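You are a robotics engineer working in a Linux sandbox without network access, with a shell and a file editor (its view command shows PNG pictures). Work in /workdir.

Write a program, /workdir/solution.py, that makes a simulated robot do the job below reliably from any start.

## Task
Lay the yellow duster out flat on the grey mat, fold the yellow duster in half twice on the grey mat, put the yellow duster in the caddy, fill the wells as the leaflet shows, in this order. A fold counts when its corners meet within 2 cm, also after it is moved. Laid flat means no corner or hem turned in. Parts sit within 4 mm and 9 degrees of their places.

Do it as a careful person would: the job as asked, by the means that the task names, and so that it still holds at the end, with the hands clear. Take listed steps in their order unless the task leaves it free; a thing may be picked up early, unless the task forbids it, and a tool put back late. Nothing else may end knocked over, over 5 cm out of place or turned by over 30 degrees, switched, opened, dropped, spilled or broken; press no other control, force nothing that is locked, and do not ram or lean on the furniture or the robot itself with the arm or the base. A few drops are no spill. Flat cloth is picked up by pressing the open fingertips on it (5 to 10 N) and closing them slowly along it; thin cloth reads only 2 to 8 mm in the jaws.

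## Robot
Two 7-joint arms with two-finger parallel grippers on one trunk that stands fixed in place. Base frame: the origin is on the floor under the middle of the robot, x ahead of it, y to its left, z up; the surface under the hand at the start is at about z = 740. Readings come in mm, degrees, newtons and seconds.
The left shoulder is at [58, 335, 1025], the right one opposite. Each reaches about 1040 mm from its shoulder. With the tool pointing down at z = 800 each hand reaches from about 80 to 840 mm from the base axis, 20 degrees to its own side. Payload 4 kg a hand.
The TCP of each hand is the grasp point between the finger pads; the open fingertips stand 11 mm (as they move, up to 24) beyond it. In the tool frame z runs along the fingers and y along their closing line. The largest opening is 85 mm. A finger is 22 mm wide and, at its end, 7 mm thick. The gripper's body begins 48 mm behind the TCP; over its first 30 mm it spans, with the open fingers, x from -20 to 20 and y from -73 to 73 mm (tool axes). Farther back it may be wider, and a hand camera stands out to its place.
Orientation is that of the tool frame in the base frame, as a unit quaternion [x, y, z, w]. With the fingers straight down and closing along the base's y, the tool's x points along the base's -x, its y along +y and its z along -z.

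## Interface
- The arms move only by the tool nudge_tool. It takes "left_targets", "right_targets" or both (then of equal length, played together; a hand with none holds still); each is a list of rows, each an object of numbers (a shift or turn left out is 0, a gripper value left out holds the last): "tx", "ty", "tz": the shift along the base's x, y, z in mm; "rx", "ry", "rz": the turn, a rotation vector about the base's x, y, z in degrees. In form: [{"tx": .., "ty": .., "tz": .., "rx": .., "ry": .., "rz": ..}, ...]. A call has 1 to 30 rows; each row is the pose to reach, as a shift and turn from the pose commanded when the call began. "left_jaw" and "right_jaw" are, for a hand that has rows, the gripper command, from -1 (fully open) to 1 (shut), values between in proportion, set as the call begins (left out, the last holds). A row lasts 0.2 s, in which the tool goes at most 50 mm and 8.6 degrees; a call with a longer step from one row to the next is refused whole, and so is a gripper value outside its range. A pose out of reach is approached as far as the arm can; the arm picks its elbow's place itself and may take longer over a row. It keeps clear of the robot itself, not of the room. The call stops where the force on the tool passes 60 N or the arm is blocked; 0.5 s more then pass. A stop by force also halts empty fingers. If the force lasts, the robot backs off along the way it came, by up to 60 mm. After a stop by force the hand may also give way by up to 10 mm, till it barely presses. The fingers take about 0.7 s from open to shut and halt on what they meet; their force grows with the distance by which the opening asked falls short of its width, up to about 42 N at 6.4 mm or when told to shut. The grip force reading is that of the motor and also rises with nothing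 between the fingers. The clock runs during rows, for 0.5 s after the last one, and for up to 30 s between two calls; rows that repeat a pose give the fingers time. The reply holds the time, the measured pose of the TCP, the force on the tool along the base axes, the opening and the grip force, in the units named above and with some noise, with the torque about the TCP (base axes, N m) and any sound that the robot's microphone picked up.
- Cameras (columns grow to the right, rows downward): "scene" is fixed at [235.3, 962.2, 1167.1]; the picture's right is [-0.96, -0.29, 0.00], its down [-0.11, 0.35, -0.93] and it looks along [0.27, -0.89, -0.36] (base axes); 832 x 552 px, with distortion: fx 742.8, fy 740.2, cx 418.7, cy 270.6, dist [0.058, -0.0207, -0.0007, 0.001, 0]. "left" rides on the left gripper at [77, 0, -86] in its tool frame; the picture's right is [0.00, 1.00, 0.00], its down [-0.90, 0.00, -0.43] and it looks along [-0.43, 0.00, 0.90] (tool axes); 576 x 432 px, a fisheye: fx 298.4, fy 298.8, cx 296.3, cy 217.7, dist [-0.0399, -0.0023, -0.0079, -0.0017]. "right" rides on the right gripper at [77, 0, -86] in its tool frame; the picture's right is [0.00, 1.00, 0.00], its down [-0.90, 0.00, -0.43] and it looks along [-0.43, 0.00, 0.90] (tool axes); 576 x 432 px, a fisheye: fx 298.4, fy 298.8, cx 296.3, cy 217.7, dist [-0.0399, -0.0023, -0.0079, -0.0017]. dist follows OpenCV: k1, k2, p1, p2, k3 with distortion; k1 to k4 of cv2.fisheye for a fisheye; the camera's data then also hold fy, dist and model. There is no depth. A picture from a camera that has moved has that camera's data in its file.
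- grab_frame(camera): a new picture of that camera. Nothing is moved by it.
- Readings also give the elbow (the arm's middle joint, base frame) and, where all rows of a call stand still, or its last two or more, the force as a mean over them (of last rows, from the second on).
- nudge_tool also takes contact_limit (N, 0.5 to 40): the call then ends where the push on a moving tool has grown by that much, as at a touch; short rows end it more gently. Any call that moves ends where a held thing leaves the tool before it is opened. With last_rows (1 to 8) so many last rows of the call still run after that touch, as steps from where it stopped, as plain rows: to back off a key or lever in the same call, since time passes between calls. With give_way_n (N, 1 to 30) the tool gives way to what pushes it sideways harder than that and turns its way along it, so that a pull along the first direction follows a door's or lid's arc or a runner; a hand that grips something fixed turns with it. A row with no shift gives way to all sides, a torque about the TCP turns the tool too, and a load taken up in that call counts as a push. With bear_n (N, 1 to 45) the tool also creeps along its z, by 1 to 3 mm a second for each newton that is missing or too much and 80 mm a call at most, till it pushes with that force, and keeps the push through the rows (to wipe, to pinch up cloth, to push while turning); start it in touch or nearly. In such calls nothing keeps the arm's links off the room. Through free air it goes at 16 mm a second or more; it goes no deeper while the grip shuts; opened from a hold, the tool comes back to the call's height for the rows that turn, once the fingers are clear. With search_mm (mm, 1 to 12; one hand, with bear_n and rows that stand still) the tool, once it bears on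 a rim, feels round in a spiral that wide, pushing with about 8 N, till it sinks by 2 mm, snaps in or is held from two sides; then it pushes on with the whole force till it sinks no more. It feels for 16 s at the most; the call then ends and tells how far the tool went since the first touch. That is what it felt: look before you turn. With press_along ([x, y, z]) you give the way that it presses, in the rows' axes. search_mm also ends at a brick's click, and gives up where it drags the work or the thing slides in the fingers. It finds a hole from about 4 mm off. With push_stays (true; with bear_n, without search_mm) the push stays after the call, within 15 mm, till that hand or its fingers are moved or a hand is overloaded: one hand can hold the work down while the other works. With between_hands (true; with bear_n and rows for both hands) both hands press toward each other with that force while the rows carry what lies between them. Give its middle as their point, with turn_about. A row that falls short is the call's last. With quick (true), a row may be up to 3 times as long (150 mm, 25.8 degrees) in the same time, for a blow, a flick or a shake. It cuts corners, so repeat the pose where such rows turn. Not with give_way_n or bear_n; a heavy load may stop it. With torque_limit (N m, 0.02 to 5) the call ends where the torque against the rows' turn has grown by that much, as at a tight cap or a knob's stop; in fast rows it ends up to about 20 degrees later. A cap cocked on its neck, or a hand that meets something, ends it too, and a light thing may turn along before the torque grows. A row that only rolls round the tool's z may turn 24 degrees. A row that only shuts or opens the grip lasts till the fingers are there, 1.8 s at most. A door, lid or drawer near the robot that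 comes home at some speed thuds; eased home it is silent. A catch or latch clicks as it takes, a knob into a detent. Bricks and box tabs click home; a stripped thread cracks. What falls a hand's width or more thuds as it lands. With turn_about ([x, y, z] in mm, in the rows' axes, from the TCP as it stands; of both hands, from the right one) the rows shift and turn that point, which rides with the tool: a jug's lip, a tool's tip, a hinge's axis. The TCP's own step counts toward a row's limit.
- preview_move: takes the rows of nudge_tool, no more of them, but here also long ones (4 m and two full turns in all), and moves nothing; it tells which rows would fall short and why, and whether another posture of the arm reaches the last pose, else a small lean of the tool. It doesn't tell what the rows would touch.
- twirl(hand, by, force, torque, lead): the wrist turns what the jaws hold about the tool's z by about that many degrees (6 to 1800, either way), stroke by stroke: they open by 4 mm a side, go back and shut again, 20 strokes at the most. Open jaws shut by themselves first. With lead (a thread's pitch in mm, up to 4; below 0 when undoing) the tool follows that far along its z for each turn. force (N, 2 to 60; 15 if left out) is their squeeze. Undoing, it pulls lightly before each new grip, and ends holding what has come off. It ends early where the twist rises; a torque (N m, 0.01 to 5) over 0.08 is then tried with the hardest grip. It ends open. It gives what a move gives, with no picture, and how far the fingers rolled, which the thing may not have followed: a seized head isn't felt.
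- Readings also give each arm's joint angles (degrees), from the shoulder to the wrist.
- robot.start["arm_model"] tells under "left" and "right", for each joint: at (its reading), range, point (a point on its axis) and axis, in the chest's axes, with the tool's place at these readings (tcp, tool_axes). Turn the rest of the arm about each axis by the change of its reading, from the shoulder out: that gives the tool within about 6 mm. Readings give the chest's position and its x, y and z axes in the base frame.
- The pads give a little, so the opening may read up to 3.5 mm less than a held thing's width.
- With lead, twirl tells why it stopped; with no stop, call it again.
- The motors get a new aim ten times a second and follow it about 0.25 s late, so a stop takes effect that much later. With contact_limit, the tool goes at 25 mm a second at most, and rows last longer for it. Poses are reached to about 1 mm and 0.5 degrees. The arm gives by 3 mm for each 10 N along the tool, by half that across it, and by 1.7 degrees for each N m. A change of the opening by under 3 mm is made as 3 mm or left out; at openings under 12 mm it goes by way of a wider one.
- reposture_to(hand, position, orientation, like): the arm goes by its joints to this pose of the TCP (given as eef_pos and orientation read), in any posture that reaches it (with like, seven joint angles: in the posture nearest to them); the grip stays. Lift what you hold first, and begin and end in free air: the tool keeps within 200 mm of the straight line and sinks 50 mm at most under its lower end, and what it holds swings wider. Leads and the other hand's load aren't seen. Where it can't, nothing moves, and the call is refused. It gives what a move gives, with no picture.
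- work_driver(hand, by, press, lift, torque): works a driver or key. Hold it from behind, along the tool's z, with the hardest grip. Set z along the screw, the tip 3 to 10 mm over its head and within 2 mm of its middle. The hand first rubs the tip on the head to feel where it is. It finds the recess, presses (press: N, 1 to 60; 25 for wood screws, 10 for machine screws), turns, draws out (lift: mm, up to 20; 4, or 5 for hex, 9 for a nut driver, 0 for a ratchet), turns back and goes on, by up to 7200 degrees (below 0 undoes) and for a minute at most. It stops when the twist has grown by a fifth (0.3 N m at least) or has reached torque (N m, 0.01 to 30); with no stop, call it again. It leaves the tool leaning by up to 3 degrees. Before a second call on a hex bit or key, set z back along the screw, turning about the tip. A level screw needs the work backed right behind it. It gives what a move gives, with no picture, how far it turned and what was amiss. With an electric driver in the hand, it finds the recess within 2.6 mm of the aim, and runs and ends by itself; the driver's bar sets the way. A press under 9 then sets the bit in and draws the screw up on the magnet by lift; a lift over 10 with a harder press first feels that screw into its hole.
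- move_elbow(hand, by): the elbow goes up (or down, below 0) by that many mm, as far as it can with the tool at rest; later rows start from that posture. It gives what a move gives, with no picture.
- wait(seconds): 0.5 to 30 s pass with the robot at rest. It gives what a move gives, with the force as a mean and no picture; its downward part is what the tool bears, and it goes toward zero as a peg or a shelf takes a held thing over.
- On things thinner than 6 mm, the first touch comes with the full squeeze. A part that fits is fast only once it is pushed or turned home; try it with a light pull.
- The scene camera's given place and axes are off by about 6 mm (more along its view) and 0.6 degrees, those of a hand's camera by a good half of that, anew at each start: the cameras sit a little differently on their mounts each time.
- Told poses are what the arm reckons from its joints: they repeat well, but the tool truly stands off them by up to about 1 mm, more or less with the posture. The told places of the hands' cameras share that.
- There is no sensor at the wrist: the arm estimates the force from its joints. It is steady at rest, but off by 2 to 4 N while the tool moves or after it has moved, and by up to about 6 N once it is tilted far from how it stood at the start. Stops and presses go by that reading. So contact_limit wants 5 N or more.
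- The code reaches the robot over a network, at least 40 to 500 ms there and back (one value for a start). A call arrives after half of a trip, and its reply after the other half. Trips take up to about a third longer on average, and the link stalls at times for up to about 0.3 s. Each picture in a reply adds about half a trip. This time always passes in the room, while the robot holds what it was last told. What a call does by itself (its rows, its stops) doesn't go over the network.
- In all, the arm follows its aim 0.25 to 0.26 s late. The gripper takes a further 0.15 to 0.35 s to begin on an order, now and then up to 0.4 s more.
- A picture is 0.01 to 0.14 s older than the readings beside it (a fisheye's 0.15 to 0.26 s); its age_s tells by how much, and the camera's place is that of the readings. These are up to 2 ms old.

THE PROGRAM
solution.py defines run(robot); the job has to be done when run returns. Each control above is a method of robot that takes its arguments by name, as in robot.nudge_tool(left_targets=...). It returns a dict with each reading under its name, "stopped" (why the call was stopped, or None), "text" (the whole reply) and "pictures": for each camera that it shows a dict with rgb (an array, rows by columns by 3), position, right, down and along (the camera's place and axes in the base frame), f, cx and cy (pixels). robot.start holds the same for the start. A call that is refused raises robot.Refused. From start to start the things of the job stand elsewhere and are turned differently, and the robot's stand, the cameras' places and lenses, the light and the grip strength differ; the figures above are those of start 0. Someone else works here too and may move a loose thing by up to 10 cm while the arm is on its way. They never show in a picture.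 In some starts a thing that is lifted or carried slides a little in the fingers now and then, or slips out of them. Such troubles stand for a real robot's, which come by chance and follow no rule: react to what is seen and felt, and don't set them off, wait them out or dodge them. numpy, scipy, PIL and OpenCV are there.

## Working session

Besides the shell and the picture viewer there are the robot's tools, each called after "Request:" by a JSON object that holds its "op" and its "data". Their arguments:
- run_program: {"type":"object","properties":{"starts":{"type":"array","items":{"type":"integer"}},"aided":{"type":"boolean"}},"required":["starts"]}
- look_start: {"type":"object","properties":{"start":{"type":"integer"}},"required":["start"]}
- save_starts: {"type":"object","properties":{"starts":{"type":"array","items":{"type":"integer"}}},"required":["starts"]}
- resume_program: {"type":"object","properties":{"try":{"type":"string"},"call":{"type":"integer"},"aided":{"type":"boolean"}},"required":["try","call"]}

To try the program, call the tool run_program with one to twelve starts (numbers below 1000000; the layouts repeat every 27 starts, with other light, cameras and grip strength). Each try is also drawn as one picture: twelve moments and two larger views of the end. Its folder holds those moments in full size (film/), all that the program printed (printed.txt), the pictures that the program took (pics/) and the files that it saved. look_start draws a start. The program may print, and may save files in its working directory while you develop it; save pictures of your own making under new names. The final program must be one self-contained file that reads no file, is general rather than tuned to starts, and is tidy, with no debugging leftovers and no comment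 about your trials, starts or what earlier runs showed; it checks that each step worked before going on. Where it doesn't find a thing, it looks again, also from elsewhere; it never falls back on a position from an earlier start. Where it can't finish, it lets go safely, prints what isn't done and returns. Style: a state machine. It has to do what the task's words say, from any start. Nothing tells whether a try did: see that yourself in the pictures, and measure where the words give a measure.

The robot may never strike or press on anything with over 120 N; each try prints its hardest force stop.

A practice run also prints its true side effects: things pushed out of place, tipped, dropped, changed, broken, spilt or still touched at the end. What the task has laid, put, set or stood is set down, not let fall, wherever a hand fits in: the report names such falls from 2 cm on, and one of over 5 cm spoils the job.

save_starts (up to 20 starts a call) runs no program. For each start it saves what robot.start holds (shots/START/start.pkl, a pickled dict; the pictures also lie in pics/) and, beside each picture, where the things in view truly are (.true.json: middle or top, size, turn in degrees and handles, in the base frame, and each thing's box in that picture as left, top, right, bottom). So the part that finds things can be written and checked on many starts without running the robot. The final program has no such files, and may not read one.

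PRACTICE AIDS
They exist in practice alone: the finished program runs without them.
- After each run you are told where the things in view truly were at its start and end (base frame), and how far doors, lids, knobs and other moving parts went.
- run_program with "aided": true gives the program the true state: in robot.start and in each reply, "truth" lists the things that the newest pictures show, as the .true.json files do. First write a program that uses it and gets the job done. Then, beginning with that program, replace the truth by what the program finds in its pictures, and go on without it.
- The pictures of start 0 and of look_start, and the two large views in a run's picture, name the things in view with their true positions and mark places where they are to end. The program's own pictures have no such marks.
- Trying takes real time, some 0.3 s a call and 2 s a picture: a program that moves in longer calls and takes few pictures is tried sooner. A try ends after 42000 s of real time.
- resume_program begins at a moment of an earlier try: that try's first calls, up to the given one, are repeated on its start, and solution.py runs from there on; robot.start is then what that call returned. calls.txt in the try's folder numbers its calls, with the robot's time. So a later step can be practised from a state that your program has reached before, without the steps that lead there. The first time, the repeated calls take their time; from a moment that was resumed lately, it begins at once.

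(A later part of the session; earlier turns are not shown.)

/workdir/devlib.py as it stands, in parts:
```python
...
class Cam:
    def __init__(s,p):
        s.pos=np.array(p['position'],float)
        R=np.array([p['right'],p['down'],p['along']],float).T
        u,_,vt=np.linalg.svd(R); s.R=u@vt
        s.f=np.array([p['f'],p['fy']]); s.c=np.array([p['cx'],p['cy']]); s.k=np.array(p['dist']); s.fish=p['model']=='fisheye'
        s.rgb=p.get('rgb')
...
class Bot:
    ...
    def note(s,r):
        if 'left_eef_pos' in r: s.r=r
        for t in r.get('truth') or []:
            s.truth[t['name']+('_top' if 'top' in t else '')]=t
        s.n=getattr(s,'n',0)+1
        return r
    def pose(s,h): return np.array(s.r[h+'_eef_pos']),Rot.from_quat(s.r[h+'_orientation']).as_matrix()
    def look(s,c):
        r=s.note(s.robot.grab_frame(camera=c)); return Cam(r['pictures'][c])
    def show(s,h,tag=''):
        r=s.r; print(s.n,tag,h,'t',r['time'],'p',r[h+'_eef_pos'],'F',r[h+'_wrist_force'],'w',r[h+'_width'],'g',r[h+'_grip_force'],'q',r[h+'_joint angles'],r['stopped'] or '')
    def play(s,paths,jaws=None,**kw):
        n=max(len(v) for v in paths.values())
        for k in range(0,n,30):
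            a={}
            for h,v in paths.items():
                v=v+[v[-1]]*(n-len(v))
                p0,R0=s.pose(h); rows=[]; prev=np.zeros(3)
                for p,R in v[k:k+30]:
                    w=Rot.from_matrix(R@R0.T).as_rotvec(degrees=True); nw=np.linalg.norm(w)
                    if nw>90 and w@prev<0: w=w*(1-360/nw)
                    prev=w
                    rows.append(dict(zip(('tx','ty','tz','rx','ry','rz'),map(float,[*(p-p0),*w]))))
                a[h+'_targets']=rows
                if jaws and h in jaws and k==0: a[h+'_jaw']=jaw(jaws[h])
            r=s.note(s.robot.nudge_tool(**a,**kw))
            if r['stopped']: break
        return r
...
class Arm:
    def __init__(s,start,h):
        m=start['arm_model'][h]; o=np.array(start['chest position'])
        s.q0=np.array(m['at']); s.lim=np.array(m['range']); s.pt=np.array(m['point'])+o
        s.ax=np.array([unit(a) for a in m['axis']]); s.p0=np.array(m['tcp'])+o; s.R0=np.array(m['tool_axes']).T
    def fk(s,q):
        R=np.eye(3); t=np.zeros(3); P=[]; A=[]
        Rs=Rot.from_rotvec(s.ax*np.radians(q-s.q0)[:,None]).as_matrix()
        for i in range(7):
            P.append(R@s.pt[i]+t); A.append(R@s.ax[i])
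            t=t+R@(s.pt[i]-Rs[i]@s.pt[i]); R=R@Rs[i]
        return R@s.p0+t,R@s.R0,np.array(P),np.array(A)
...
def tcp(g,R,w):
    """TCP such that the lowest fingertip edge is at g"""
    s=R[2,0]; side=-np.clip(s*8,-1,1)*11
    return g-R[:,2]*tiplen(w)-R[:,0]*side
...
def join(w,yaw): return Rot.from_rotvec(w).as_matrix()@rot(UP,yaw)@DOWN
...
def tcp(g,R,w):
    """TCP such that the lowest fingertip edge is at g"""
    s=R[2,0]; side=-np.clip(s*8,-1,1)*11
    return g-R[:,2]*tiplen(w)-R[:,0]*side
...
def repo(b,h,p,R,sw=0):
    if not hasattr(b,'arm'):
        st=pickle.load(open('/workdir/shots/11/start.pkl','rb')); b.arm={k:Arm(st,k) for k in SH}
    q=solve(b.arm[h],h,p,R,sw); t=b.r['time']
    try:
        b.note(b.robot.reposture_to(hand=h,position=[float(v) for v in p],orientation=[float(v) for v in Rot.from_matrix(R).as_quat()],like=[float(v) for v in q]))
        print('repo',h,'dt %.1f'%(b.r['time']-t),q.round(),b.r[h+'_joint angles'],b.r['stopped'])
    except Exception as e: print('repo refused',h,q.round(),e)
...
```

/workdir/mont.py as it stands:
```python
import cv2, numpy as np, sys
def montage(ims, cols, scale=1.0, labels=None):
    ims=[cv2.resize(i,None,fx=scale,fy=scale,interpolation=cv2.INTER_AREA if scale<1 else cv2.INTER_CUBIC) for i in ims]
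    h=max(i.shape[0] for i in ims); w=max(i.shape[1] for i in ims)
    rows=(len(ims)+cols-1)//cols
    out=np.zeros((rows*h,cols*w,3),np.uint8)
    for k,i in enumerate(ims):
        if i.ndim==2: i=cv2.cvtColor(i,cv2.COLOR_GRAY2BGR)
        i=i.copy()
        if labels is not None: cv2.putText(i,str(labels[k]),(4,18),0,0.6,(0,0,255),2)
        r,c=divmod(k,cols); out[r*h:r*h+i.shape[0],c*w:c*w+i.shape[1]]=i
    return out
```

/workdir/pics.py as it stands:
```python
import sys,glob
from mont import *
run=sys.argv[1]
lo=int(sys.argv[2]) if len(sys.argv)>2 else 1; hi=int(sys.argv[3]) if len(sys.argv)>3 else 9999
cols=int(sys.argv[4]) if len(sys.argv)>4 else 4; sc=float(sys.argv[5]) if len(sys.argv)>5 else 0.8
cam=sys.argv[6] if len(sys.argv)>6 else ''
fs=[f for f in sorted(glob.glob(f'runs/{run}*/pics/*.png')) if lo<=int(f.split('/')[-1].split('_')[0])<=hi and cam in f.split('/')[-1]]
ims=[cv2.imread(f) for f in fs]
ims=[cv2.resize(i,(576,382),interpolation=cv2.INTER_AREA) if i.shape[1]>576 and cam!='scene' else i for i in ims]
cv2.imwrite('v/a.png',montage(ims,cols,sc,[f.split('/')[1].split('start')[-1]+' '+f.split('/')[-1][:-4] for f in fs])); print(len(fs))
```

View /workdir/v/a.png

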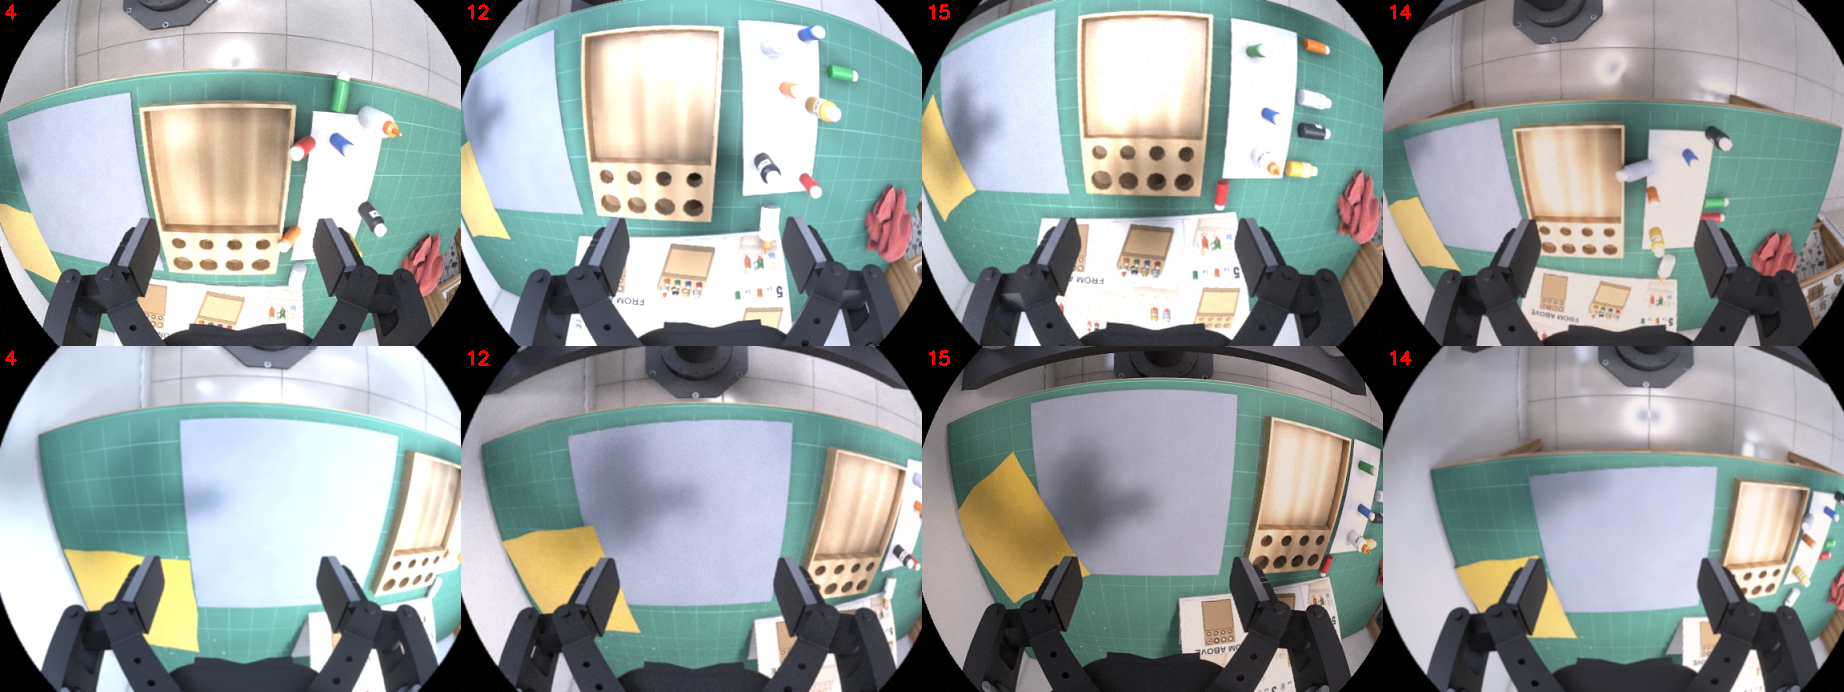

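```bash
mkdir -p /workdir/src; cd /workdir; cat > src/a_geometry.py <<'E'
"""Lay out and fold the duster, put it in the caddy, then fill the caddy's wells.

Units are mm, degrees and newtons, in the robot's base frame unless a Frame is named.
A pose is a pair: the place of the TCP and the tool's rotation matrix.
"""
import itertools
from dataclasses import dataclass

import cv2
import numpy as np
from scipy.optimize import least_squares
from scipy.spatial.transform import Rotation

LEFT, RIGHT = HANDS = ("left", "right")
UP = np.array([0.0, 0.0, 1.0])
FINGERS_DOWN = np.diag([-1.0, 1.0, -1.0])
TABLE_Z = 740.0


class Setback(Exception):
    """A step did not have the result it should have."""


# ---------------------------------------------------------------- geometry

def norm(v):
    return np.linalg.norm(v, axis=-1)


def unit(v):
    v = np.asarray(v, float)
    return v / np.maximum(norm(v), 1e-9)[..., None]


def level(v):
    return np.asarray(v, float) * [1, 1, 0]


def wrap(angle, low=-180.0):
    return (angle - low) % 360 + low


def heading(v):
    return np.degrees(np.arctan2(v[1], v[0]))


def toward(angle):
    return np.array([np.cos(np.radians(angle)), np.sin(np.radians(angle)), 0.0])


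def turn(rotvec):
    """Rotation matrix of a rotation vector in degrees."""
    return cv2.Rodrigues(np.radians(np.asarray(rotvec, float)))[0]


def rotvec(matrix):
    return Rotation.from_matrix(matrix).as_rotvec(degrees=True)


def attitude(yaw, lean=(0.0, 0.0, 0.0)):
    """Tool rotation: yaw about the vertical, then the fingers lean along a level vector of degrees."""
    return turn(np.cross(lean, UP)) @ turn(UP * yaw) @ FINGERS_DOWN


def yaw_and_lean(tool):
    lean = unit(level(tool[:, 2])) * np.degrees(np.arccos(np.clip(-tool[2, 2], -1, 1)))
    return heading(-(turn(np.cross(UP, lean)) @ tool)[:, 0]), lean


class Frame:
    """A level frame on the table."""

    def __init__(self, origin, yaw):
        self.origin, self.yaw = np.array(origin, float), float(yaw)
        self.ex, self.ey = toward(yaw), toward(yaw + 90)
        self.axes = np.array([self.ex, self.ey, UP])

    def at(self, x, y, z=0.0):
        return self.origin + x * self.ex + y * self.ey + z * UP

    def world(self, points):
        return self.origin + np.asarray(points, float) @ self.axes

    def local(self, points):
        return (np.asarray(points, float) - self.origin) @ self.axes.T

    def tool(self, yaw, lean_x=0.0, lean_y=0.0):
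        return attitude(self.yaw + yaw, lean_x * self.ex + lean_y * self.ey)
E
cat > src/b_robot.py <<'E'
# ---------------------------------------------------------------- cameras

CAMERA_AT = np.array([77.0, 0.0, -86.0])
CLEAR_SIGHT = np.array([-0.17, 0.0, 0.985])


class View:
    """A picture of a hand's camera. Its told place is corrected by the hand's mount error."""

    def __init__(self, picture, hand, pose, opening, mount):
        self.hand, self.pose, self.opening, self.mount = hand, pose, opening, mount
        self.rgb = np.ascontiguousarray(picture["rgb"], np.uint8)
        self.focal = np.array([picture["f"], picture["fy"]])
        self.centre = np.array([picture["cx"], picture["cy"]])
        self.dist = np.array(picture["dist"], float)
        u, _, vt = np.linalg.svd(np.array([picture[k] for k in ("right", "down", "along")], float).T)
        self.told_place, self.told_axes = np.array(picture["position"], float), u @ vt

    def placed(self, mount=None):
        mount = self.mount if mount is None else mount
        return self.told_place + self.told_axes @ mount[:3], self.told_axes @ turn(mount[3:])

    def bent(self, angle):
        k, a2 = self.dist, angle * angle
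        return angle * (1 + a2 * (k[0] + a2 * (k[1] + a2 * (k[2] + a2 * k[3]))))

    def project(self, points, mount=None):
        place, axes = self.placed(mount)
        q = (np.asarray(points, float) - place) @ axes
        radius = np.hypot(q[..., 0], q[..., 1]) + 1e-9
        angle = np.arctan2(radius, q[..., 2])
        spread = np.where(angle < 1.25, self.bent(angle), 9.0) / radius
        return q[..., :2] * spread[..., None] * self.focal + self.centre

    def rays(self, pixels, mount=None):
        q = (np.asarray(pixels, float) - self.centre) / self.focal
        radius = norm(q) + 1e-9
        angle = radius.copy()
        for _ in range(6):
            angle += radius - self.bent(angle)
        place, axes = self.placed(mount)
        rays = np.concatenate([q * (np.sin(angle) / radius)[..., None], np.cos(angle)[..., None]], -1)
        return place, rays @ axes.T

    def ground(self, pixels, z, mount=None):
        """Where the pixels' rays meet the level z."""
        place, rays = self.rays(pixels, mount)
        return place + rays * ((z - place[2]) / np.minimum(rays[..., 2], -1e-3))[..., None]

    def sample(self, image, points):
        """The image's values at the pixels of the points; zero outside the picture."""
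        pixels = self.project(points).astype(np.float32)
        grid = pixels.reshape(len(pixels), -1, 2)
        values = cv2.remap(image, grid[..., 0], grid[..., 1], cv2.INTER_LINEAR)
        return values.reshape(pixels.shape[:-1] + image.shape[2:])


# ---------------------------------------------------------------- arms

def tip_length(opening):
    """How far the fingertips stand beyond the TCP."""
    return np.interp(opening, [0, 25, 35, 45, 60, 85], [24.2, 24, 23.1, 22, 18.8, 11])


def tips_at(point, tool, opening=0.0):
    """The pose that has the middle between the fingertips at the point."""
    return point - tool[:, 2] * tip_length(opening), tool


class Arm:
    """Closed-form joint angles of an arm, to judge reach and to choose a posture."""

    def __init__(self, start, hand):
        model = start["arm_model"][hand]
        points, axes = np.array(model["point"], float), unit(model["axis"])
        tcp, self.tool = np.array(model["tcp"], float), np.array(model["tool_axes"], float).T
        for i in range(6, -1, -1):
            back = turn(-axes[i] * model["at"][i])
            points[i:], tcp = (points[i:] - points[i]) @ back.T + points[i], back @ (tcp - points[i]) + points[i]
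            axes[i:], self.tool = axes[i:] @ back.T, back @ self.tool
        self.signs, self.ranges = np.sign(axes.sum(1)), np.array(model["range"], float)
        self.shoulder = points[1] + start["chest position"]
        self.upper, self.fore, self.hand = np.diff([*points[1::2, 2], tcp[2]])

    def reach(self, pose):
        """From the shoulder to the wrist."""
        return pose[0] - self.hand * pose[1][:, 2] - self.shoulder

    def joints(self, pose, swivel=0.0):
        reach = self.reach(pose)
        way, span = unit(reach), np.clip(norm(reach), 150, self.upper + self.fore - 0.1)
        along = (self.upper ** 2 + span ** 2 - self.fore ** 2) / (2 * span)
        elbow = way * along + turn(way * swivel) @ unit(UP - way * way[2]) * np.sqrt(self.upper ** 2 - along ** 2)
        angles, frame = [], np.eye(3)
        for limb in (elbow, way * span - elbow, pose[1][:, 2]):
            x, y, z = frame.T @ unit(limb)
            swing, bend = np.degrees([np.arctan2(y, x), np.arccos(np.clip(z, -1, 1))])
            if len(angles) == 4 and abs(swing) > 90:
                swing, bend = wrap(swing + 180), -bend
            frame = frame @ turn(UP * swing) @ turn([0, bend, 0])
            angles += [swing, bend]
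        return np.array(angles + [heading((frame.T @ pose[1] @ self.tool.T)[:, 0])]) * self.signs

    def slack(self, pose):
        """Degrees left to the nearest limit; a stretched arm counts as one."""
        joints = self.joints(pose)
        return min(np.min(joints - self.ranges[:, 0]), np.min(self.ranges[:, 1] - joints), joints[3] - 20)

    def wound_yaw(self, pose, joints=None):
        """The pose's yaw, counted on through whole turns as the wrist has to make them."""
        cut = heading(self.reach(pose))
        if joints is not None:
            angles = np.array(joints) * self.signs
            cut -= angles[6] + angles[4] * np.cos(np.radians(angles[5]))
        return wrap(yaw_and_lean(pose[1])[0], cut)


class Rig:
    """The robot, with its latest readings and moves given as poses."""

    def __init__(self, robot):
        self.robot, self.reading = robot, robot.start
        self.arms = {hand: Arm(robot.start, hand) for hand in HANDS}
        self.mounts = {hand: np.zeros(6) for hand in HANDS}

    def call(self, control, **arguments):
        try:
            self.reading = getattr(self.robot, control)(**arguments)
        except self.robot.Refused as refusal:
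            raise Setback(f"{control} was refused: {refusal}") from None
        return self.reading["stopped"]

    def pose(self, hand):
        return (np.array(self.reading[hand + "_eef_pos"], float),
                Rotation.from_quat(self.reading[hand + "_orientation"]).as_matrix())

    def opening(self, hand):
        return self.reading[hand + "_width"]

    def force(self, hand):
        return np.array(self.reading[hand + "_wrist_force"], float)

    def view(self, hand, picture):
        return View(picture, hand, self.pose(hand), self.opening(hand), self.mounts[hand])

    def look(self, hand):
        return self.view(hand, self.robot.grab_frame(camera=hand)["pictures"][hand])

    def rows(self, hand, path):
        place, tool = self.pose(hand)
        rows, last = [], np.zeros(3)
        for point, rotation in path:
            spin = rotvec(rotation @ tool.T)
            last = spin - 360 * unit(spin) if norm(spin) > 90 and spin @ last < 0 else spin
            rows.append(dict(zip(("tx", "ty", "tz", "rx", "ry", "rz"), map(float, [*(point - place), *last]))))
        return rows

    def nudge(self, rows, jaws=None, **options):
        options.update({hand + "_targets": rows[hand] for hand in rows})
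        options.update({hand + "_jaw": float(np.clip(1 - opening / 42.5, -1, 1)) for hand, opening in (jaws or {}).items()})
        return self.call("nudge_tool", **options)

    def hold(self, hands, jaws=None, rows=1, **options):
        return self.nudge({hand: [{"tz": 0.0}] * rows for hand in hands}, jaws, **options)

    def paths(self, goals, step, swing, unwind):
        """Poses in small steps through each hand's goals, all hands reaching theirs together."""
        def state(hand, pose, last_yaw):
            yaw, lean = yaw_and_lean(pose[1])
            return np.r_[pose[0], lean, self.arms[hand].wound_yaw(pose) if unwind else wrap(yaw, last_yaw - 180)]

        goals = {hand: goal if isinstance(goal, list) else [goal] for hand, goal in goals.items()}
        now, paths = {}, {hand: [] for hand in goals}
        for hand in goals:
            now[hand] = state(hand, self.pose(hand), 0)
            now[hand][6] = self.arms[hand].wound_yaw(self.pose(hand), self.reading[hand + "_joint angles"])
        for leg in zip(*goals.values()):
            ways = {hand: state(hand, pose, now[hand][6]) - now[hand] for hand, pose in zip(goals, leg)}
            count = int(max(max(norm(way[:3]) / step, norm(way[3:]) / swing) for way in ways.values())) + 1
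            for hand, way in ways.items():
                states = [now[hand] + way * (k + 1) / count for k in range(count)]
                paths[hand] += [(s[:3], attitude(s[6], s[3:6])) for s in states]
                now[hand] = states[-1]
        return paths

    def miss(self, hand, pose):
        place, tool = self.pose(hand)
        return max(norm(place - pose[0]), 2 * norm(rotvec(tool @ pose[1].T)))

    def move(self, goals, jaws=None, step=40.0, swing=7.5, unwind=False, **options):
        """Move through the goals. Returns why the robot stopped, if it did."""
        paths = self.paths(goals, step, swing, unwind)
        for first in range(0, len(next(iter(paths.values()))), 30):
            parts = {hand: path[first:first + 30] for hand, path in paths.items()}
            stopped = self.nudge({hand: self.rows(hand, part) for hand, part in parts.items()}, jaws, **options)
            if stopped:
                return stopped
            if "bear_n" not in options and any(self.miss(hand, part[-1]) > 8 for hand, part in parts.items()):
                return "out of reach"
            jaws = None
        return None

    def shift(self, shifts, **options):
        return self.move({hand: (self.pose(hand)[0] + by, self.pose(hand)[1]) for hand, by in shifts.items()}, **options)

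    def repose(self, hand, pose):
        """Go to the pose by the joints, into the posture with the elbow up."""
        return self.call("reposture_to", hand=hand, position=pose[0].tolist(), like=self.arms[hand].joints(pose).tolist(),
                         orientation=Rotation.from_matrix(pose[1]).as_quat().tolist())

    def viewpoint(self, hand, target, yaw, distance, lean=(0.0, 0.0, 0.0)):
        """A pose in easy reach from which the camera has the target clear of the fingers."""
        arm, poses = self.arms[hand], []
        outward = unit(level(target - arm.shoulder))
        for extra, twist in sorted(itertools.product(range(-20, 50, 5), range(-45, 46, 15)), key=lambda o: 3 * abs(o[0]) + abs(o[1])):
            tool = attitude(yaw + twist, lean + extra * outward)
            poses.append((target - tool @ (distance * CLEAR_SIGHT + CAMERA_AT), tool))
            if arm.slack(poses[-1]) > 15:
                return poses[-1]
        return max(poses, key=arm.slack)
E
cat > build.py <<'E'
"""python build.py [devfile ...]  -> solution.py (src/[a-y]_*.py, then dev files)"""
import glob,sys
parts=[open(f).read().strip('\n') for f in sorted(glob.glob('/workdir/src/[a-y]_*.py'))]
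open('/workdir/lib.py','w').write('\n\n\n'.join(parts)+'\n')
parts+=[open(f).read().strip('\n') for f in sys.argv[1:]]
open('/workdir/solution.py','w').write('\n\n\n'.join(parts)+'\n')
E
mkdir -p dev; cat > dev/survey.py <<'E'
import pickle, time
def run(robot):
    rig=Rig(robot); T={}
    def note(r):
        for t in r.get('truth') or []: T[t['name']+('_top' if 'top' in t else '')]=t
    note(robot.start); log=[]
    def look(h,tag):
        r=robot.grab_frame(camera=h); note(r); p=dict(r['pictures'][h]); p['rgb']=cv2.imencode('.png',p['rgb'])[1]
        log.append(dict(tag=tag,hand=h,picture=p,pose=rig.pose(h),opening=rig.opening(h),joints=rig.reading[h+'_joint angles']))
    for h in HANDS:
        p=dict(robot.start['pictures'][h]); p['rgb']=cv2.imencode('.png',p['rgb'])[1]
        log.append(dict(tag='start',hand=h,picture=p,pose=rig.pose(h),opening=rig.opening(h),joints=rig.reading[h+'_joint angles']))
    M=np.array(T['grey mat_top']['top']); C=np.array(T['caddy']['centre']); D=np.array(T['yellow duster']['centre'])
    V=rig.viewpoint
    def go(**g):
        s=rig.move(g,unwind=True,step=45,swing=8)
        if s: print('!',s,[(h,rig.reading[h+'_joint angles']) for h in g])
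    t=rig.reading['time']
    rig.repose(LEFT,V(LEFT,C,110,330)); t1=rig.reading['time']; look(LEFT,'caddy')
    rig.repose(RIGHT,V(RIGHT,M,180,400)); t2=rig.reading['time']; look(RIGHT,'mat')
    ey=np.array([0,1.,0]); ex=np.array([1.,0,0])
    go(left=V(LEFT,C+[-90,220,0],90,300,15*ey),right=V(RIGHT,M+[0,-60,0],290,350)); look(LEFT,'b1'); look(RIGHT,'mat')
    go(left=V(LEFT,C+[110,220,0],90,300,15*ey),right=V(RIGHT,D,290,400)); look(LEFT,'b2'); look(RIGHT,'duster')
    go(left=V(LEFT,C+[110,220,0],270,300,-15*ey),right=(np.array([420,-400,1000.]),attitude(180))); look(LEFT,'b3')
    go(left=V(LEFT,C+[-90,220,0],270,300,-15*ey)); look(LEFT,'b4')
    go(left=V(LEFT,C+[100,0,15],270,200)); look(LEFT,'wells')
    go(left=V(LEFT,M,250,400)); look(LEFT,'mat')
    go(left=V(LEFT,M+[0,40,0],135,330)); look(LEFT,'mat')
    go(left=V(LEFT,M,10,400)); look(LEFT,'mat')
    print('repose %.0f %.0f total %.0f'%(t1-t,t2-t1,rig.reading['time']))
    pickle.dump(dict(log=log,truth=T),open('survey.pkl','wb'))
E
python build.py dev/survey.py; python - <<'E'
import pickle, numpy as np, time
from lib import *
import devlib
np.set_printoptions(precision=1,suppress=True,linewidth=150)
st=pickle.load(open('shots/11/start.pkl','rb'))
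for h in HANDS:
    A=Arm(st,h); B=devlib.Arm(st,h)
    for yaw,lean in ((100,(20,10,0)),(250,(50,-10,0)),(330,(0,0,0))):
        pose=(np.array([550,100,850.]),attitude(yaw,np.array(lean))); q=A.joints(pose); p,R,_,_=B.fk(q)
        print(h,q,p,norm(rotvec(R@pose[1].T)).round(2),A.slack(pose).round(),A.wound_yaw(pose).round(),A.wound_yaw(pose,q).round(),yaw_and_lean(pose[1]))
t=time.time(); [A.slack(pose) for i in range(200)]; print((time.time()-t)/200)
E
```

```text
left [36.8 37.7  0.  97.1 32.4 39.4 18.9] [549.2  93.6 850. ] 0.01 48.0 100.0 100.0 (np.float64(100.0), array([20., 10., -0.]))
left [ 36.5  38.4   0.  131.5 -29.6 -42.1 -75. ] [549.4  93.5 850. ] 0.01 13.0 250.0 250.0 (np.float64(-109.99999999999999), array([ 50., -10.,  -0.]))
left [  25.7   42.3   -0.    81.8    0.    55.9 -175.6] [549.3  93.3 850.1] 0.01 -1.0 330.0 330.0 (np.float64(-30.00000000000003), array([ 0.,  0., -0.]))
right [  44.9   44.1    0.    83.2   13.    32.  -134.7] [549.  106.3 849.9] 0.0 40.0 100.0 100.0 (np.float64(100.0), array([20., 10., -0.]))
right [ 62.2  52.9  -0.   85.2  71.   52.  -44.3] [548.9 105.7 849.8] 0.01 60.0 250.0 250.0 (np.float64(-109.99999999999999), array([ 50., -10.,  -0.]))
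right [ 41.6  57.5   0.   49.4  -0.   73.1 108.4] [549.2 106.4 850. ] 0.0 29.0 330.0 330.0 (np.float64(-30.00000000000003), array([ 0.,  0., -0.]))
0.00022455573081970215
```

Request:
{"op": "run_program", "data": {"starts": [18,4,12,15], "aided": true}}

```text
start 18: the program ran to its end; ended at 45 s after 22 calls; force stops 0; side effects: none; picture: runs/065_start18/film.png
truly, at the start (base frame, mm): yellow duster middle [758.0, -410.0, 741.0], its own corners [[964.0, -493.0, 741.0], [844.0, -215.0, 742.0], [563.0, -330.0, 741.0], [687.0, -599.0, 760.0]], 100% lying open; grey mat top [533.0, -101.0, 744.0], turned -90.0 degrees; caddy top [504.0, 211.0, 746.0], turned -87.0 degrees; caddy middle [553.0, 214.0, 755.0], turned -87.0 degrees; silver paint bottle middle [551.0, 393.0, 783.0], turned -1.0 degrees; gold paint bottle middle [638.0, 469.0, 783.0], turned 7.0 degrees; black paint bottle middle [491.0, 468.0, 783.0], turned 94.0 degrees; white glue bottle middle [620.0, 376.0, 792.0], turned -90.0 degrees; red paint dauber middle [536.0, 446.0, 776.0], turned -110.0 degrees; blue paint dauber middle [432.0, 436.0, 776.0], turned -72.0 degrees; green paint dauber middle [698.0, 368.0, 751.0], turned 93.0 degrees; orange paint dauber middle [379.0, 495.0, 770.0], turned -16.0 degrees; grey mat middle [533.0, -101.0, 742.0], turned -90.0 degrees; bottle board middle [515.0, 409.0, 743.0], turned -90.0 degrees; caddy leaflet middle [854.0, 270.0, 873.0], turned -92.0 degrees
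truly, at the end (base frame, mm): yellow duster middle [758.0, -410.0, 741.0], its own corners [[964.0, -493.0, 741.0], [844.0, -215.0, 742.0], [563.0, -330.0, 741.0], [687.0, -599.0, 760.0]], 100% lying open; grey mat top [533.0, -101.0, 744.0], turned -90.0 degrees; caddy top [504.0, 211.0, 746.0], turned -87.0 degrees; caddy middle [553.0, 214.0, 755.0], turned -87.0 degrees; silver paint bottle middle [551.0, 393.0, 783.0], turned -1.0 degrees; gold paint bottle middle [638.0, 469.0, 783.0], turned 7.0 degrees; black paint bottle middle [491.0, 468.0, 783.0], turned 94.0 degrees; white glue bottle middle [620.0, 376.0, 792.0], turned -90.0 degrees; red paint dauber middle [536.0, 446.0, 776.0], turned -110.0 degrees; blue paint dauber middle [432.0, 436.0, 776.0], turned -72.0 degrees; green paint dauber middle [698.0, 368.0, 751.0], turned 93.0 degrees; orange paint dauber middle [379.0, 495.0, 770.0], turned -16.0 degrees; grey mat middle [533.0, -101.0, 742.0], turned -90.0 degrees
repose 6 10 total 44

start 4: the program ran to its end; ended at 45 s after 22 calls; force stops 0; side effects: none; picture: runs/065_start4/film.png
truly, at the start (base frame, mm): yellow duster middle [841.0, -373.0, 740.0], its own corners [[994.0, -533.0, 741.0], [1001.0, -231.0, 742.0], [698.0, -218.0, 741.0], [691.0, -520.0, 741.0]], 100% lying open; grey mat top [635.0, -36.0, 744.0], turned -90.0 degrees; caddy top [581.0, 270.0, 746.0], turned -90.0 degrees; caddy middle [630.0, 270.0, 755.0], turned -90.0 degrees; silver paint bottle middle [824.0, 425.0, 755.0], turned 91.0 degrees; gold paint bottle middle [724.0, 511.0, 783.0], turned 77.0 degrees; black paint bottle middle [653.0, 533.0, 783.0], turned -126.0 degrees; white glue bottle middle [486.0, 496.0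, 792.0], turned 146.0 degrees; red paint dauber middle [534.0, 386.0, 770.0], turned 103.0 degrees; blue paint dauber middle [526.0, 446.0, 776.0], turned 13.0 degrees; green paint dauber middle [452.0, 444.0, 751.0], turned -96.0 degrees; orange paint dauber middle [694.0, 387.0, 770.0], turned 22.0 degrees; grey mat middle [635.0, -36.0, 742.0], turned -90.0 degrees; bottle board middle [630.0, 470.0, 743.0], turned -90.0 degrees
truly, at the end (base frame, mm): yellow duster middle [841.0, -373.0, 740.0], its own corners [[994.0, -533.0, 741.0], [1001.0, -231.0, 742.0], [698.0, -218.0, 741.0], [691.0, -520.0, 741.0]], 100% lying open; grey mat top [635.0, -36.0, 744.0], turned -90.0 degrees; caddy top [581.0, 270.0, 746.0], turned -90.0 degrees; caddy middle [630.0, 270.0, 755.0], turned -90.0 degrees; silver paint bottle middle [824.0, 425.0, 755.0], turned 91.0 degrees; gold paint bottle middle [724.0, 511.0, 783.0], turned 77.0 degrees; black paint bottle middle [653.0, 533.0, 783.0], turned -126.0 degrees; white glue bottle middle [486.0, 496.0, 792.0], turned 146.0 degrees; red paint dauber middle [534.0, 386.0, 770.0], turned 103.0 degrees; blue paint dauber middle [526.0, 446.0, 776.0], turned 13.0 degrees; green paint dauber middle [452.0, 444.0, 751.0], turned -96.0 degrees; orange paint dauber middle [694.0, 387.0, 770.0], turned 22.0 degrees; grey mat middle [635.0, -36.0, 742.0], turned -90.0 degrees
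repose 5 10 total 45

start 12: the program ran to its end; ended at 49 s after 22 calls; force stops 0; side effects: none; picture: runs/065_start12/film.png
truly, at the start (base frame, mm): yellow duster middle [648.0, -307.0, 741.0], its own corners [[828.0, -436.0, 741.0], [778.0, -138.0, 742.0], [478.0, -182.0, 745.0], [528.0, -480.0, 741.0]], 100% lying open; grey mat top [490.0, -22.0, 744.0], turned -88.0 degrees; caddy top [446.0, 322.0, 746.0], turned -93.0 degrees; caddy middle [495.0, 320.0, 755.0], turned -93.0 degrees; silver paint bottle middle [365.0, 499.0, 783.0], turned -55.0 degrees; gold paint bottle middle [452.0, 580.0, 783.0], turned -13.0 degrees; black paint bottle middle [551.0, 500.0, 783.0], turned -14.0 degrees; white glue bottle middle [679.0, 522.0, 772.0], turned 68.0 degrees; red paint dauber middle [583.0, 584.0, 776.0], turned -178.0 degrees; blue paint dauber middle [338.0, 558.0, 776.0], turned 150.0 degrees; green paint dauber middle [390.0, 636.0, 751.0], turned -176.0 degrees; orange paint dauber middle [429.0, 528.0, 776.0], turned -91.0 degrees; grey mat middle [490.0, -22.0, 742.0], turned -88.0 degrees; bottle board middle [468.0, 528.0, 743.0], turned -87.0 degrees; caddy leaflet middle [807.0, 350.0, 873.0], turned -86.0 degrees
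truly, at the end (base frame, mm): yellow duster middle [648.0, -307.0, 741.0], its own corners [[828.0, -436.0, 741.0], [778.0, -138.0, 742.0], [478.0, -182.0, 745.0], [528.0, -480.0, 741.0]], 100% lying open; grey mat top [490.0, -22.0, 744.0], turned -88.0 degrees; caddy top [446.0, 322.0, 746.0], turned -93.0 degrees; caddy middle [495.0, 320.0, 755.0], turned -93.0 degrees; silver paint bottle middle [365.0, 499.0, 783.0], turned -55.0 degrees; gold paint bottle middle [452.0, 580.0, 783.0], turned -13.0 degrees; black paint bottle middle [551.0, 500.0, 783.0], turned -14.0 degrees; white glue bottle middle [679.0, 522.0, 772.0], turned 68.0 degrees; red paint dauber middle [583.0, 584.0, 776.0], turned -178.0 degrees; blue paint dauber middle [338.0, 558.0, 776.0], turned 150.0 degrees; green paint dauber middle [390.0, 636.0, 751.0], turned -176.0 degrees; orange paint dauber middle [429.0, 528.0, 776.0], turned -91.0 degrees; grey mat middle [490.0, -22.0, 742.0], turned -88.0 degrees
repose 12 9 total 48

start 15: the program ran to its end; ended at 45 s after 22 calls; force stops 0; side effects: none; picture: runs/065_start15/film.png
truly, at the start (base frame, mm): yellow duster middle [539.0, -368.0, 741.0], its own corners [[748.0, -438.0, 741.0], [611.0, -168.0, 745.0], [339.0, -302.0, 741.0], [476.0, -543.0, 709.0]], 100% lying open; grey mat top [432.0, -71.0, 744.0], turned -90.0 degrees; caddy top [392.0, 263.0, 746.0], turned -91.0 degrees; caddy middle [441.0, 262.0, 755.0], turned -91.0 degrees; silver paint bottle middle [408.0, 580.0, 755.0], turned -2.0 degrees; gold paint bottle middle [551.0, 576.0, 755.0], turned -5.0 degrees; black paint bottle middle [471.0, 590.0, 755.0], turned 178.0 degrees; white glue bottle middle [524.0, 471.0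, 792.0], turned -59.0 degrees; red paint dauber middle [610.0, 406.0, 751.0], turned 89.0 degrees; blue paint dauber middle [447.0, 476.0, 776.0], turned -123.0 degrees; green paint dauber middle [341.0, 441.0, 776.0], turned 83.0 degrees; orange paint dauber middle [302.0, 582.0, 751.0], turned -178.0 degrees; grey mat middle [432.0, -71.0, 742.0], turned -90.0 degrees; bottle board middle [430.0, 470.0, 743.0], turned -90.0 degrees; caddy leaflet middle [761.0, 240.0, 873.0], turned -87.0 degrees
truly, at the end (base frame, mm): yellow duster middle [539.0, -368.0, 741.0], its own corners [[748.0, -438.0, 741.0], [611.0, -168.0, 745.0], [339.0, -302.0, 741.0], [476.0, -543.0, 709.0]], 100% lying open; grey mat top [432.0, -71.0, 744.0], turned -90.0 degrees; caddy top [392.0, 263.0, 746.0], turned -91.0 degrees; caddy middle [441.0, 262.0, 755.0], turned -91.0 degrees; silver paint bottle middle [408.0, 580.0, 755.0], turned -2.0 degrees; gold paint bottle middle [551.0, 576.0, 755.0], turned -5.0 degrees; black paint bottle middle [471.0, 590.0, 755.0], turned 178.0 degrees; white glue bottle middle [524.0, 471.0, 792.0], turned -59.0 degrees; red paint dauber middle [610.0, 406.0, 751.0], turned 89.0 degrees; blue paint dauber middle [447.0, 476.0, 776.0], turned -123.0 degrees; green paint dauber middle [341.0, 441.0, 776.0], turned 83.0 degrees; orange paint dauber middle [302.0, 582.0, 751.0], turned -178.0 degrees; grey mat middle [432.0, -71.0, 742.0], turned -90.0 degrees
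repose 5 9 total 45
```

```bash
cd /workdir; python pics.py 065_start4 1 999 4 0.85; ls -la --time-style=full-iso runs/065_start*/survey.pkl runs/065_start*/solution.py
```

```text
12
-rw-r--r-- 1 agent agent   15282 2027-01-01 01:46:25.560141477 +0000 runs/065_start12/solution.py
-rw-r--r-- 1 agent agent 4846511 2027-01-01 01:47:39.399847747 +0000 runs/065_start12/survey.pkl
-rw-r--r-- 1 agent agent   15282 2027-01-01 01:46:25.584890006 +0000 runs/065_start15/solution.py
-rw-r--r-- 1 agent agent 5565400 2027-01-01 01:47:36.840230414 +0000 runs/065_start15/survey.pkl
-rw-r--r-- 1 agent agent   15282 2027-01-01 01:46:26.195871242 +0000 runs/065_start18/solution.py
-rw-r--r-- 1 agent agent 5357444 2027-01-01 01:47:35.147847938 +0000 runs/065_start18/survey.pkl
-rw-r--r-- 1 agent agent   15282 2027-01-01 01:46:25.560644554 +0000 runs/065_start4/solution.py
-rw-r--r-- 1 agent agent 5303887 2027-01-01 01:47:41.231847665 +0000 runs/065_start4/survey.pkl
```

View /workdir/v/a.png

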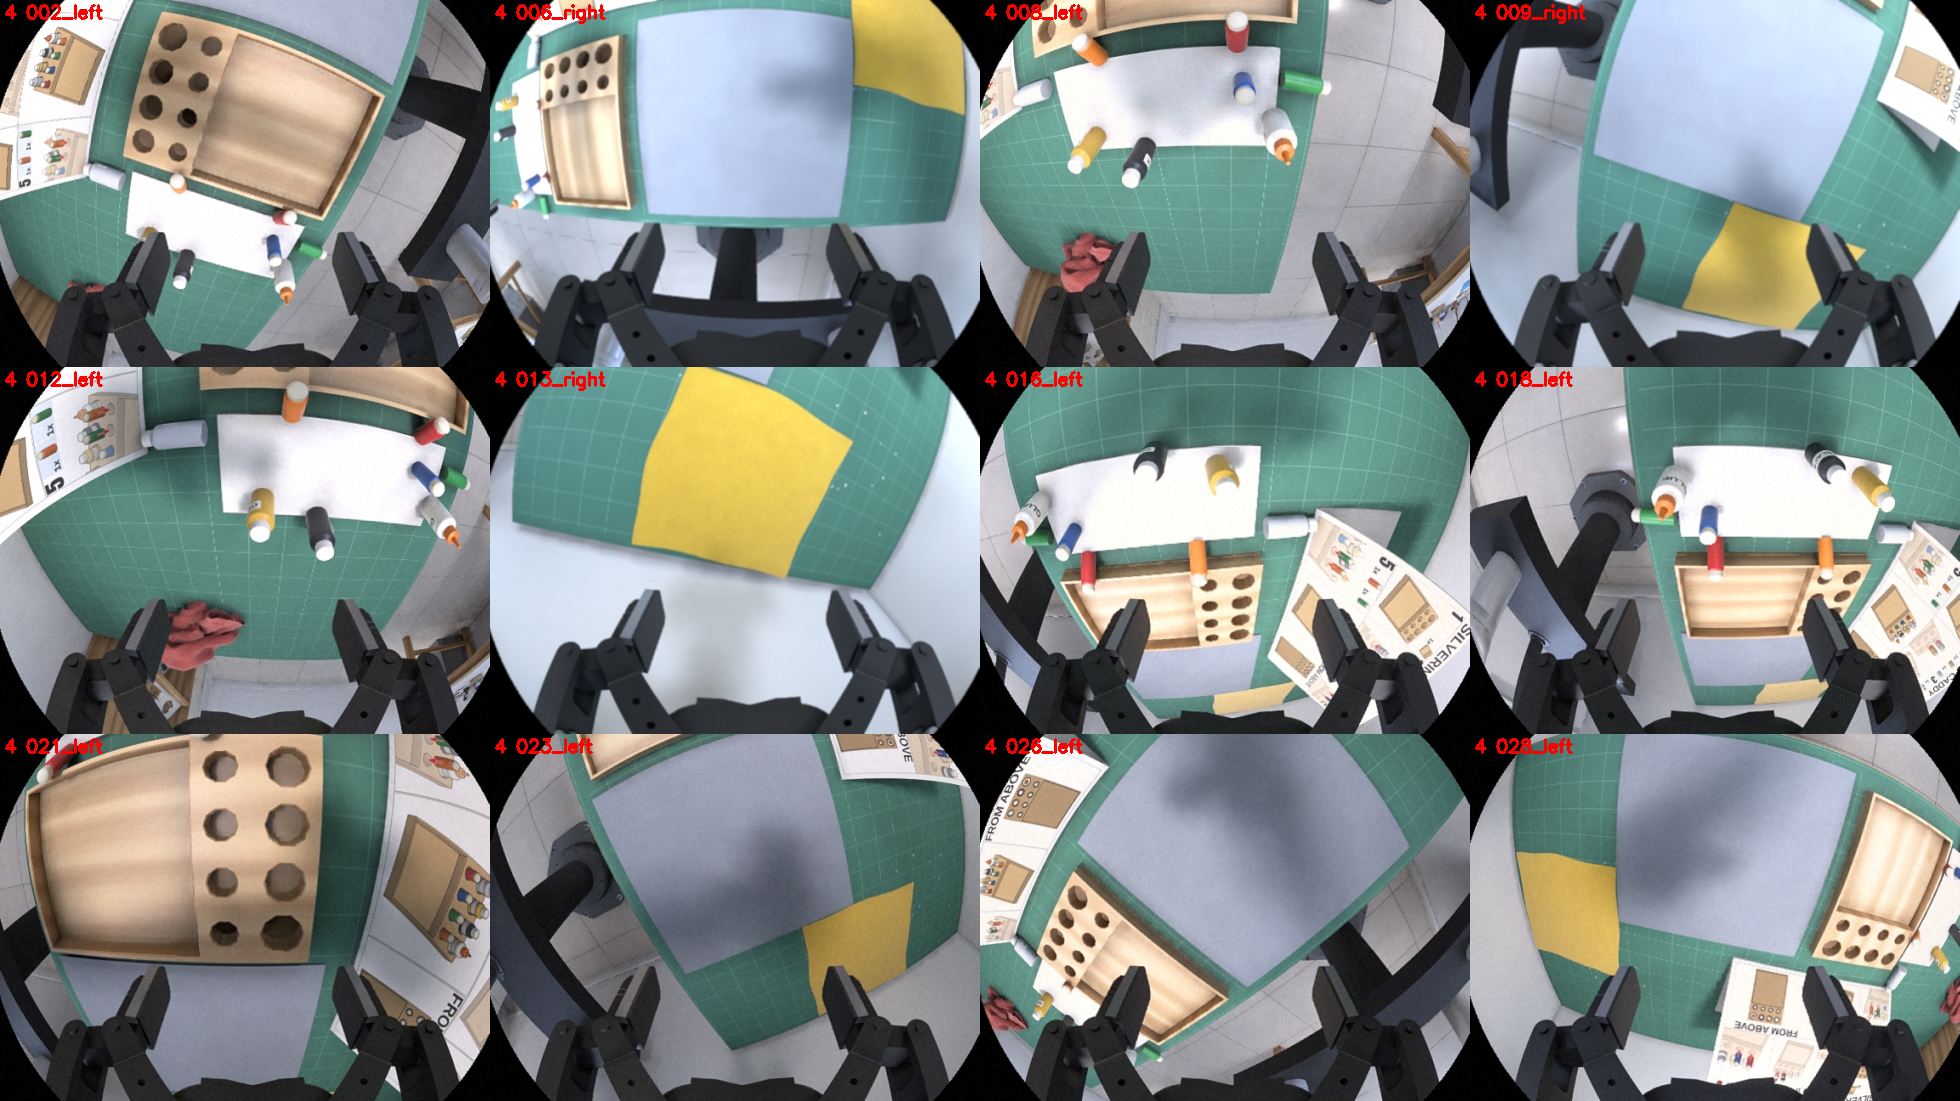

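```bash
cd /workdir; sed -i 's/CLEAR_SIGHT = np.array(\[-0.17, 0.0, 0.985\])/CLEAR_SIGHT = np.array([-0.26, 0.0, 0.966])/' src/b_robot.py
python - <<'E'
s=open('/workdir/dev/survey.py').read()
s=s.replace("C+[-90,220,0]","C+[-90,205,20]").replace("C+[110,220,0]","C+[110,205,20]")
s=s.replace("    print('repose","""    if abs(M[0]-445)<3 and abs(M[1]+8)<3:
        go(left=V(LEFT,M,90,200))
        for w in (70,55,40,25,10,0):
            rig.hold([LEFT],{LEFT:w},4); look(LEFT,'jaw')
        r=robot.preview_move(left_targets=[dict(tx=100),dict(tx=600),dict(tx=100,rz=-170)]); open('preview.txt','w').write(repr(r))
    #print('repose""")
open('/workdir/dev/survey.py','w').write(s)
E
python build.py dev/survey.py
```

```text
(no output)
```

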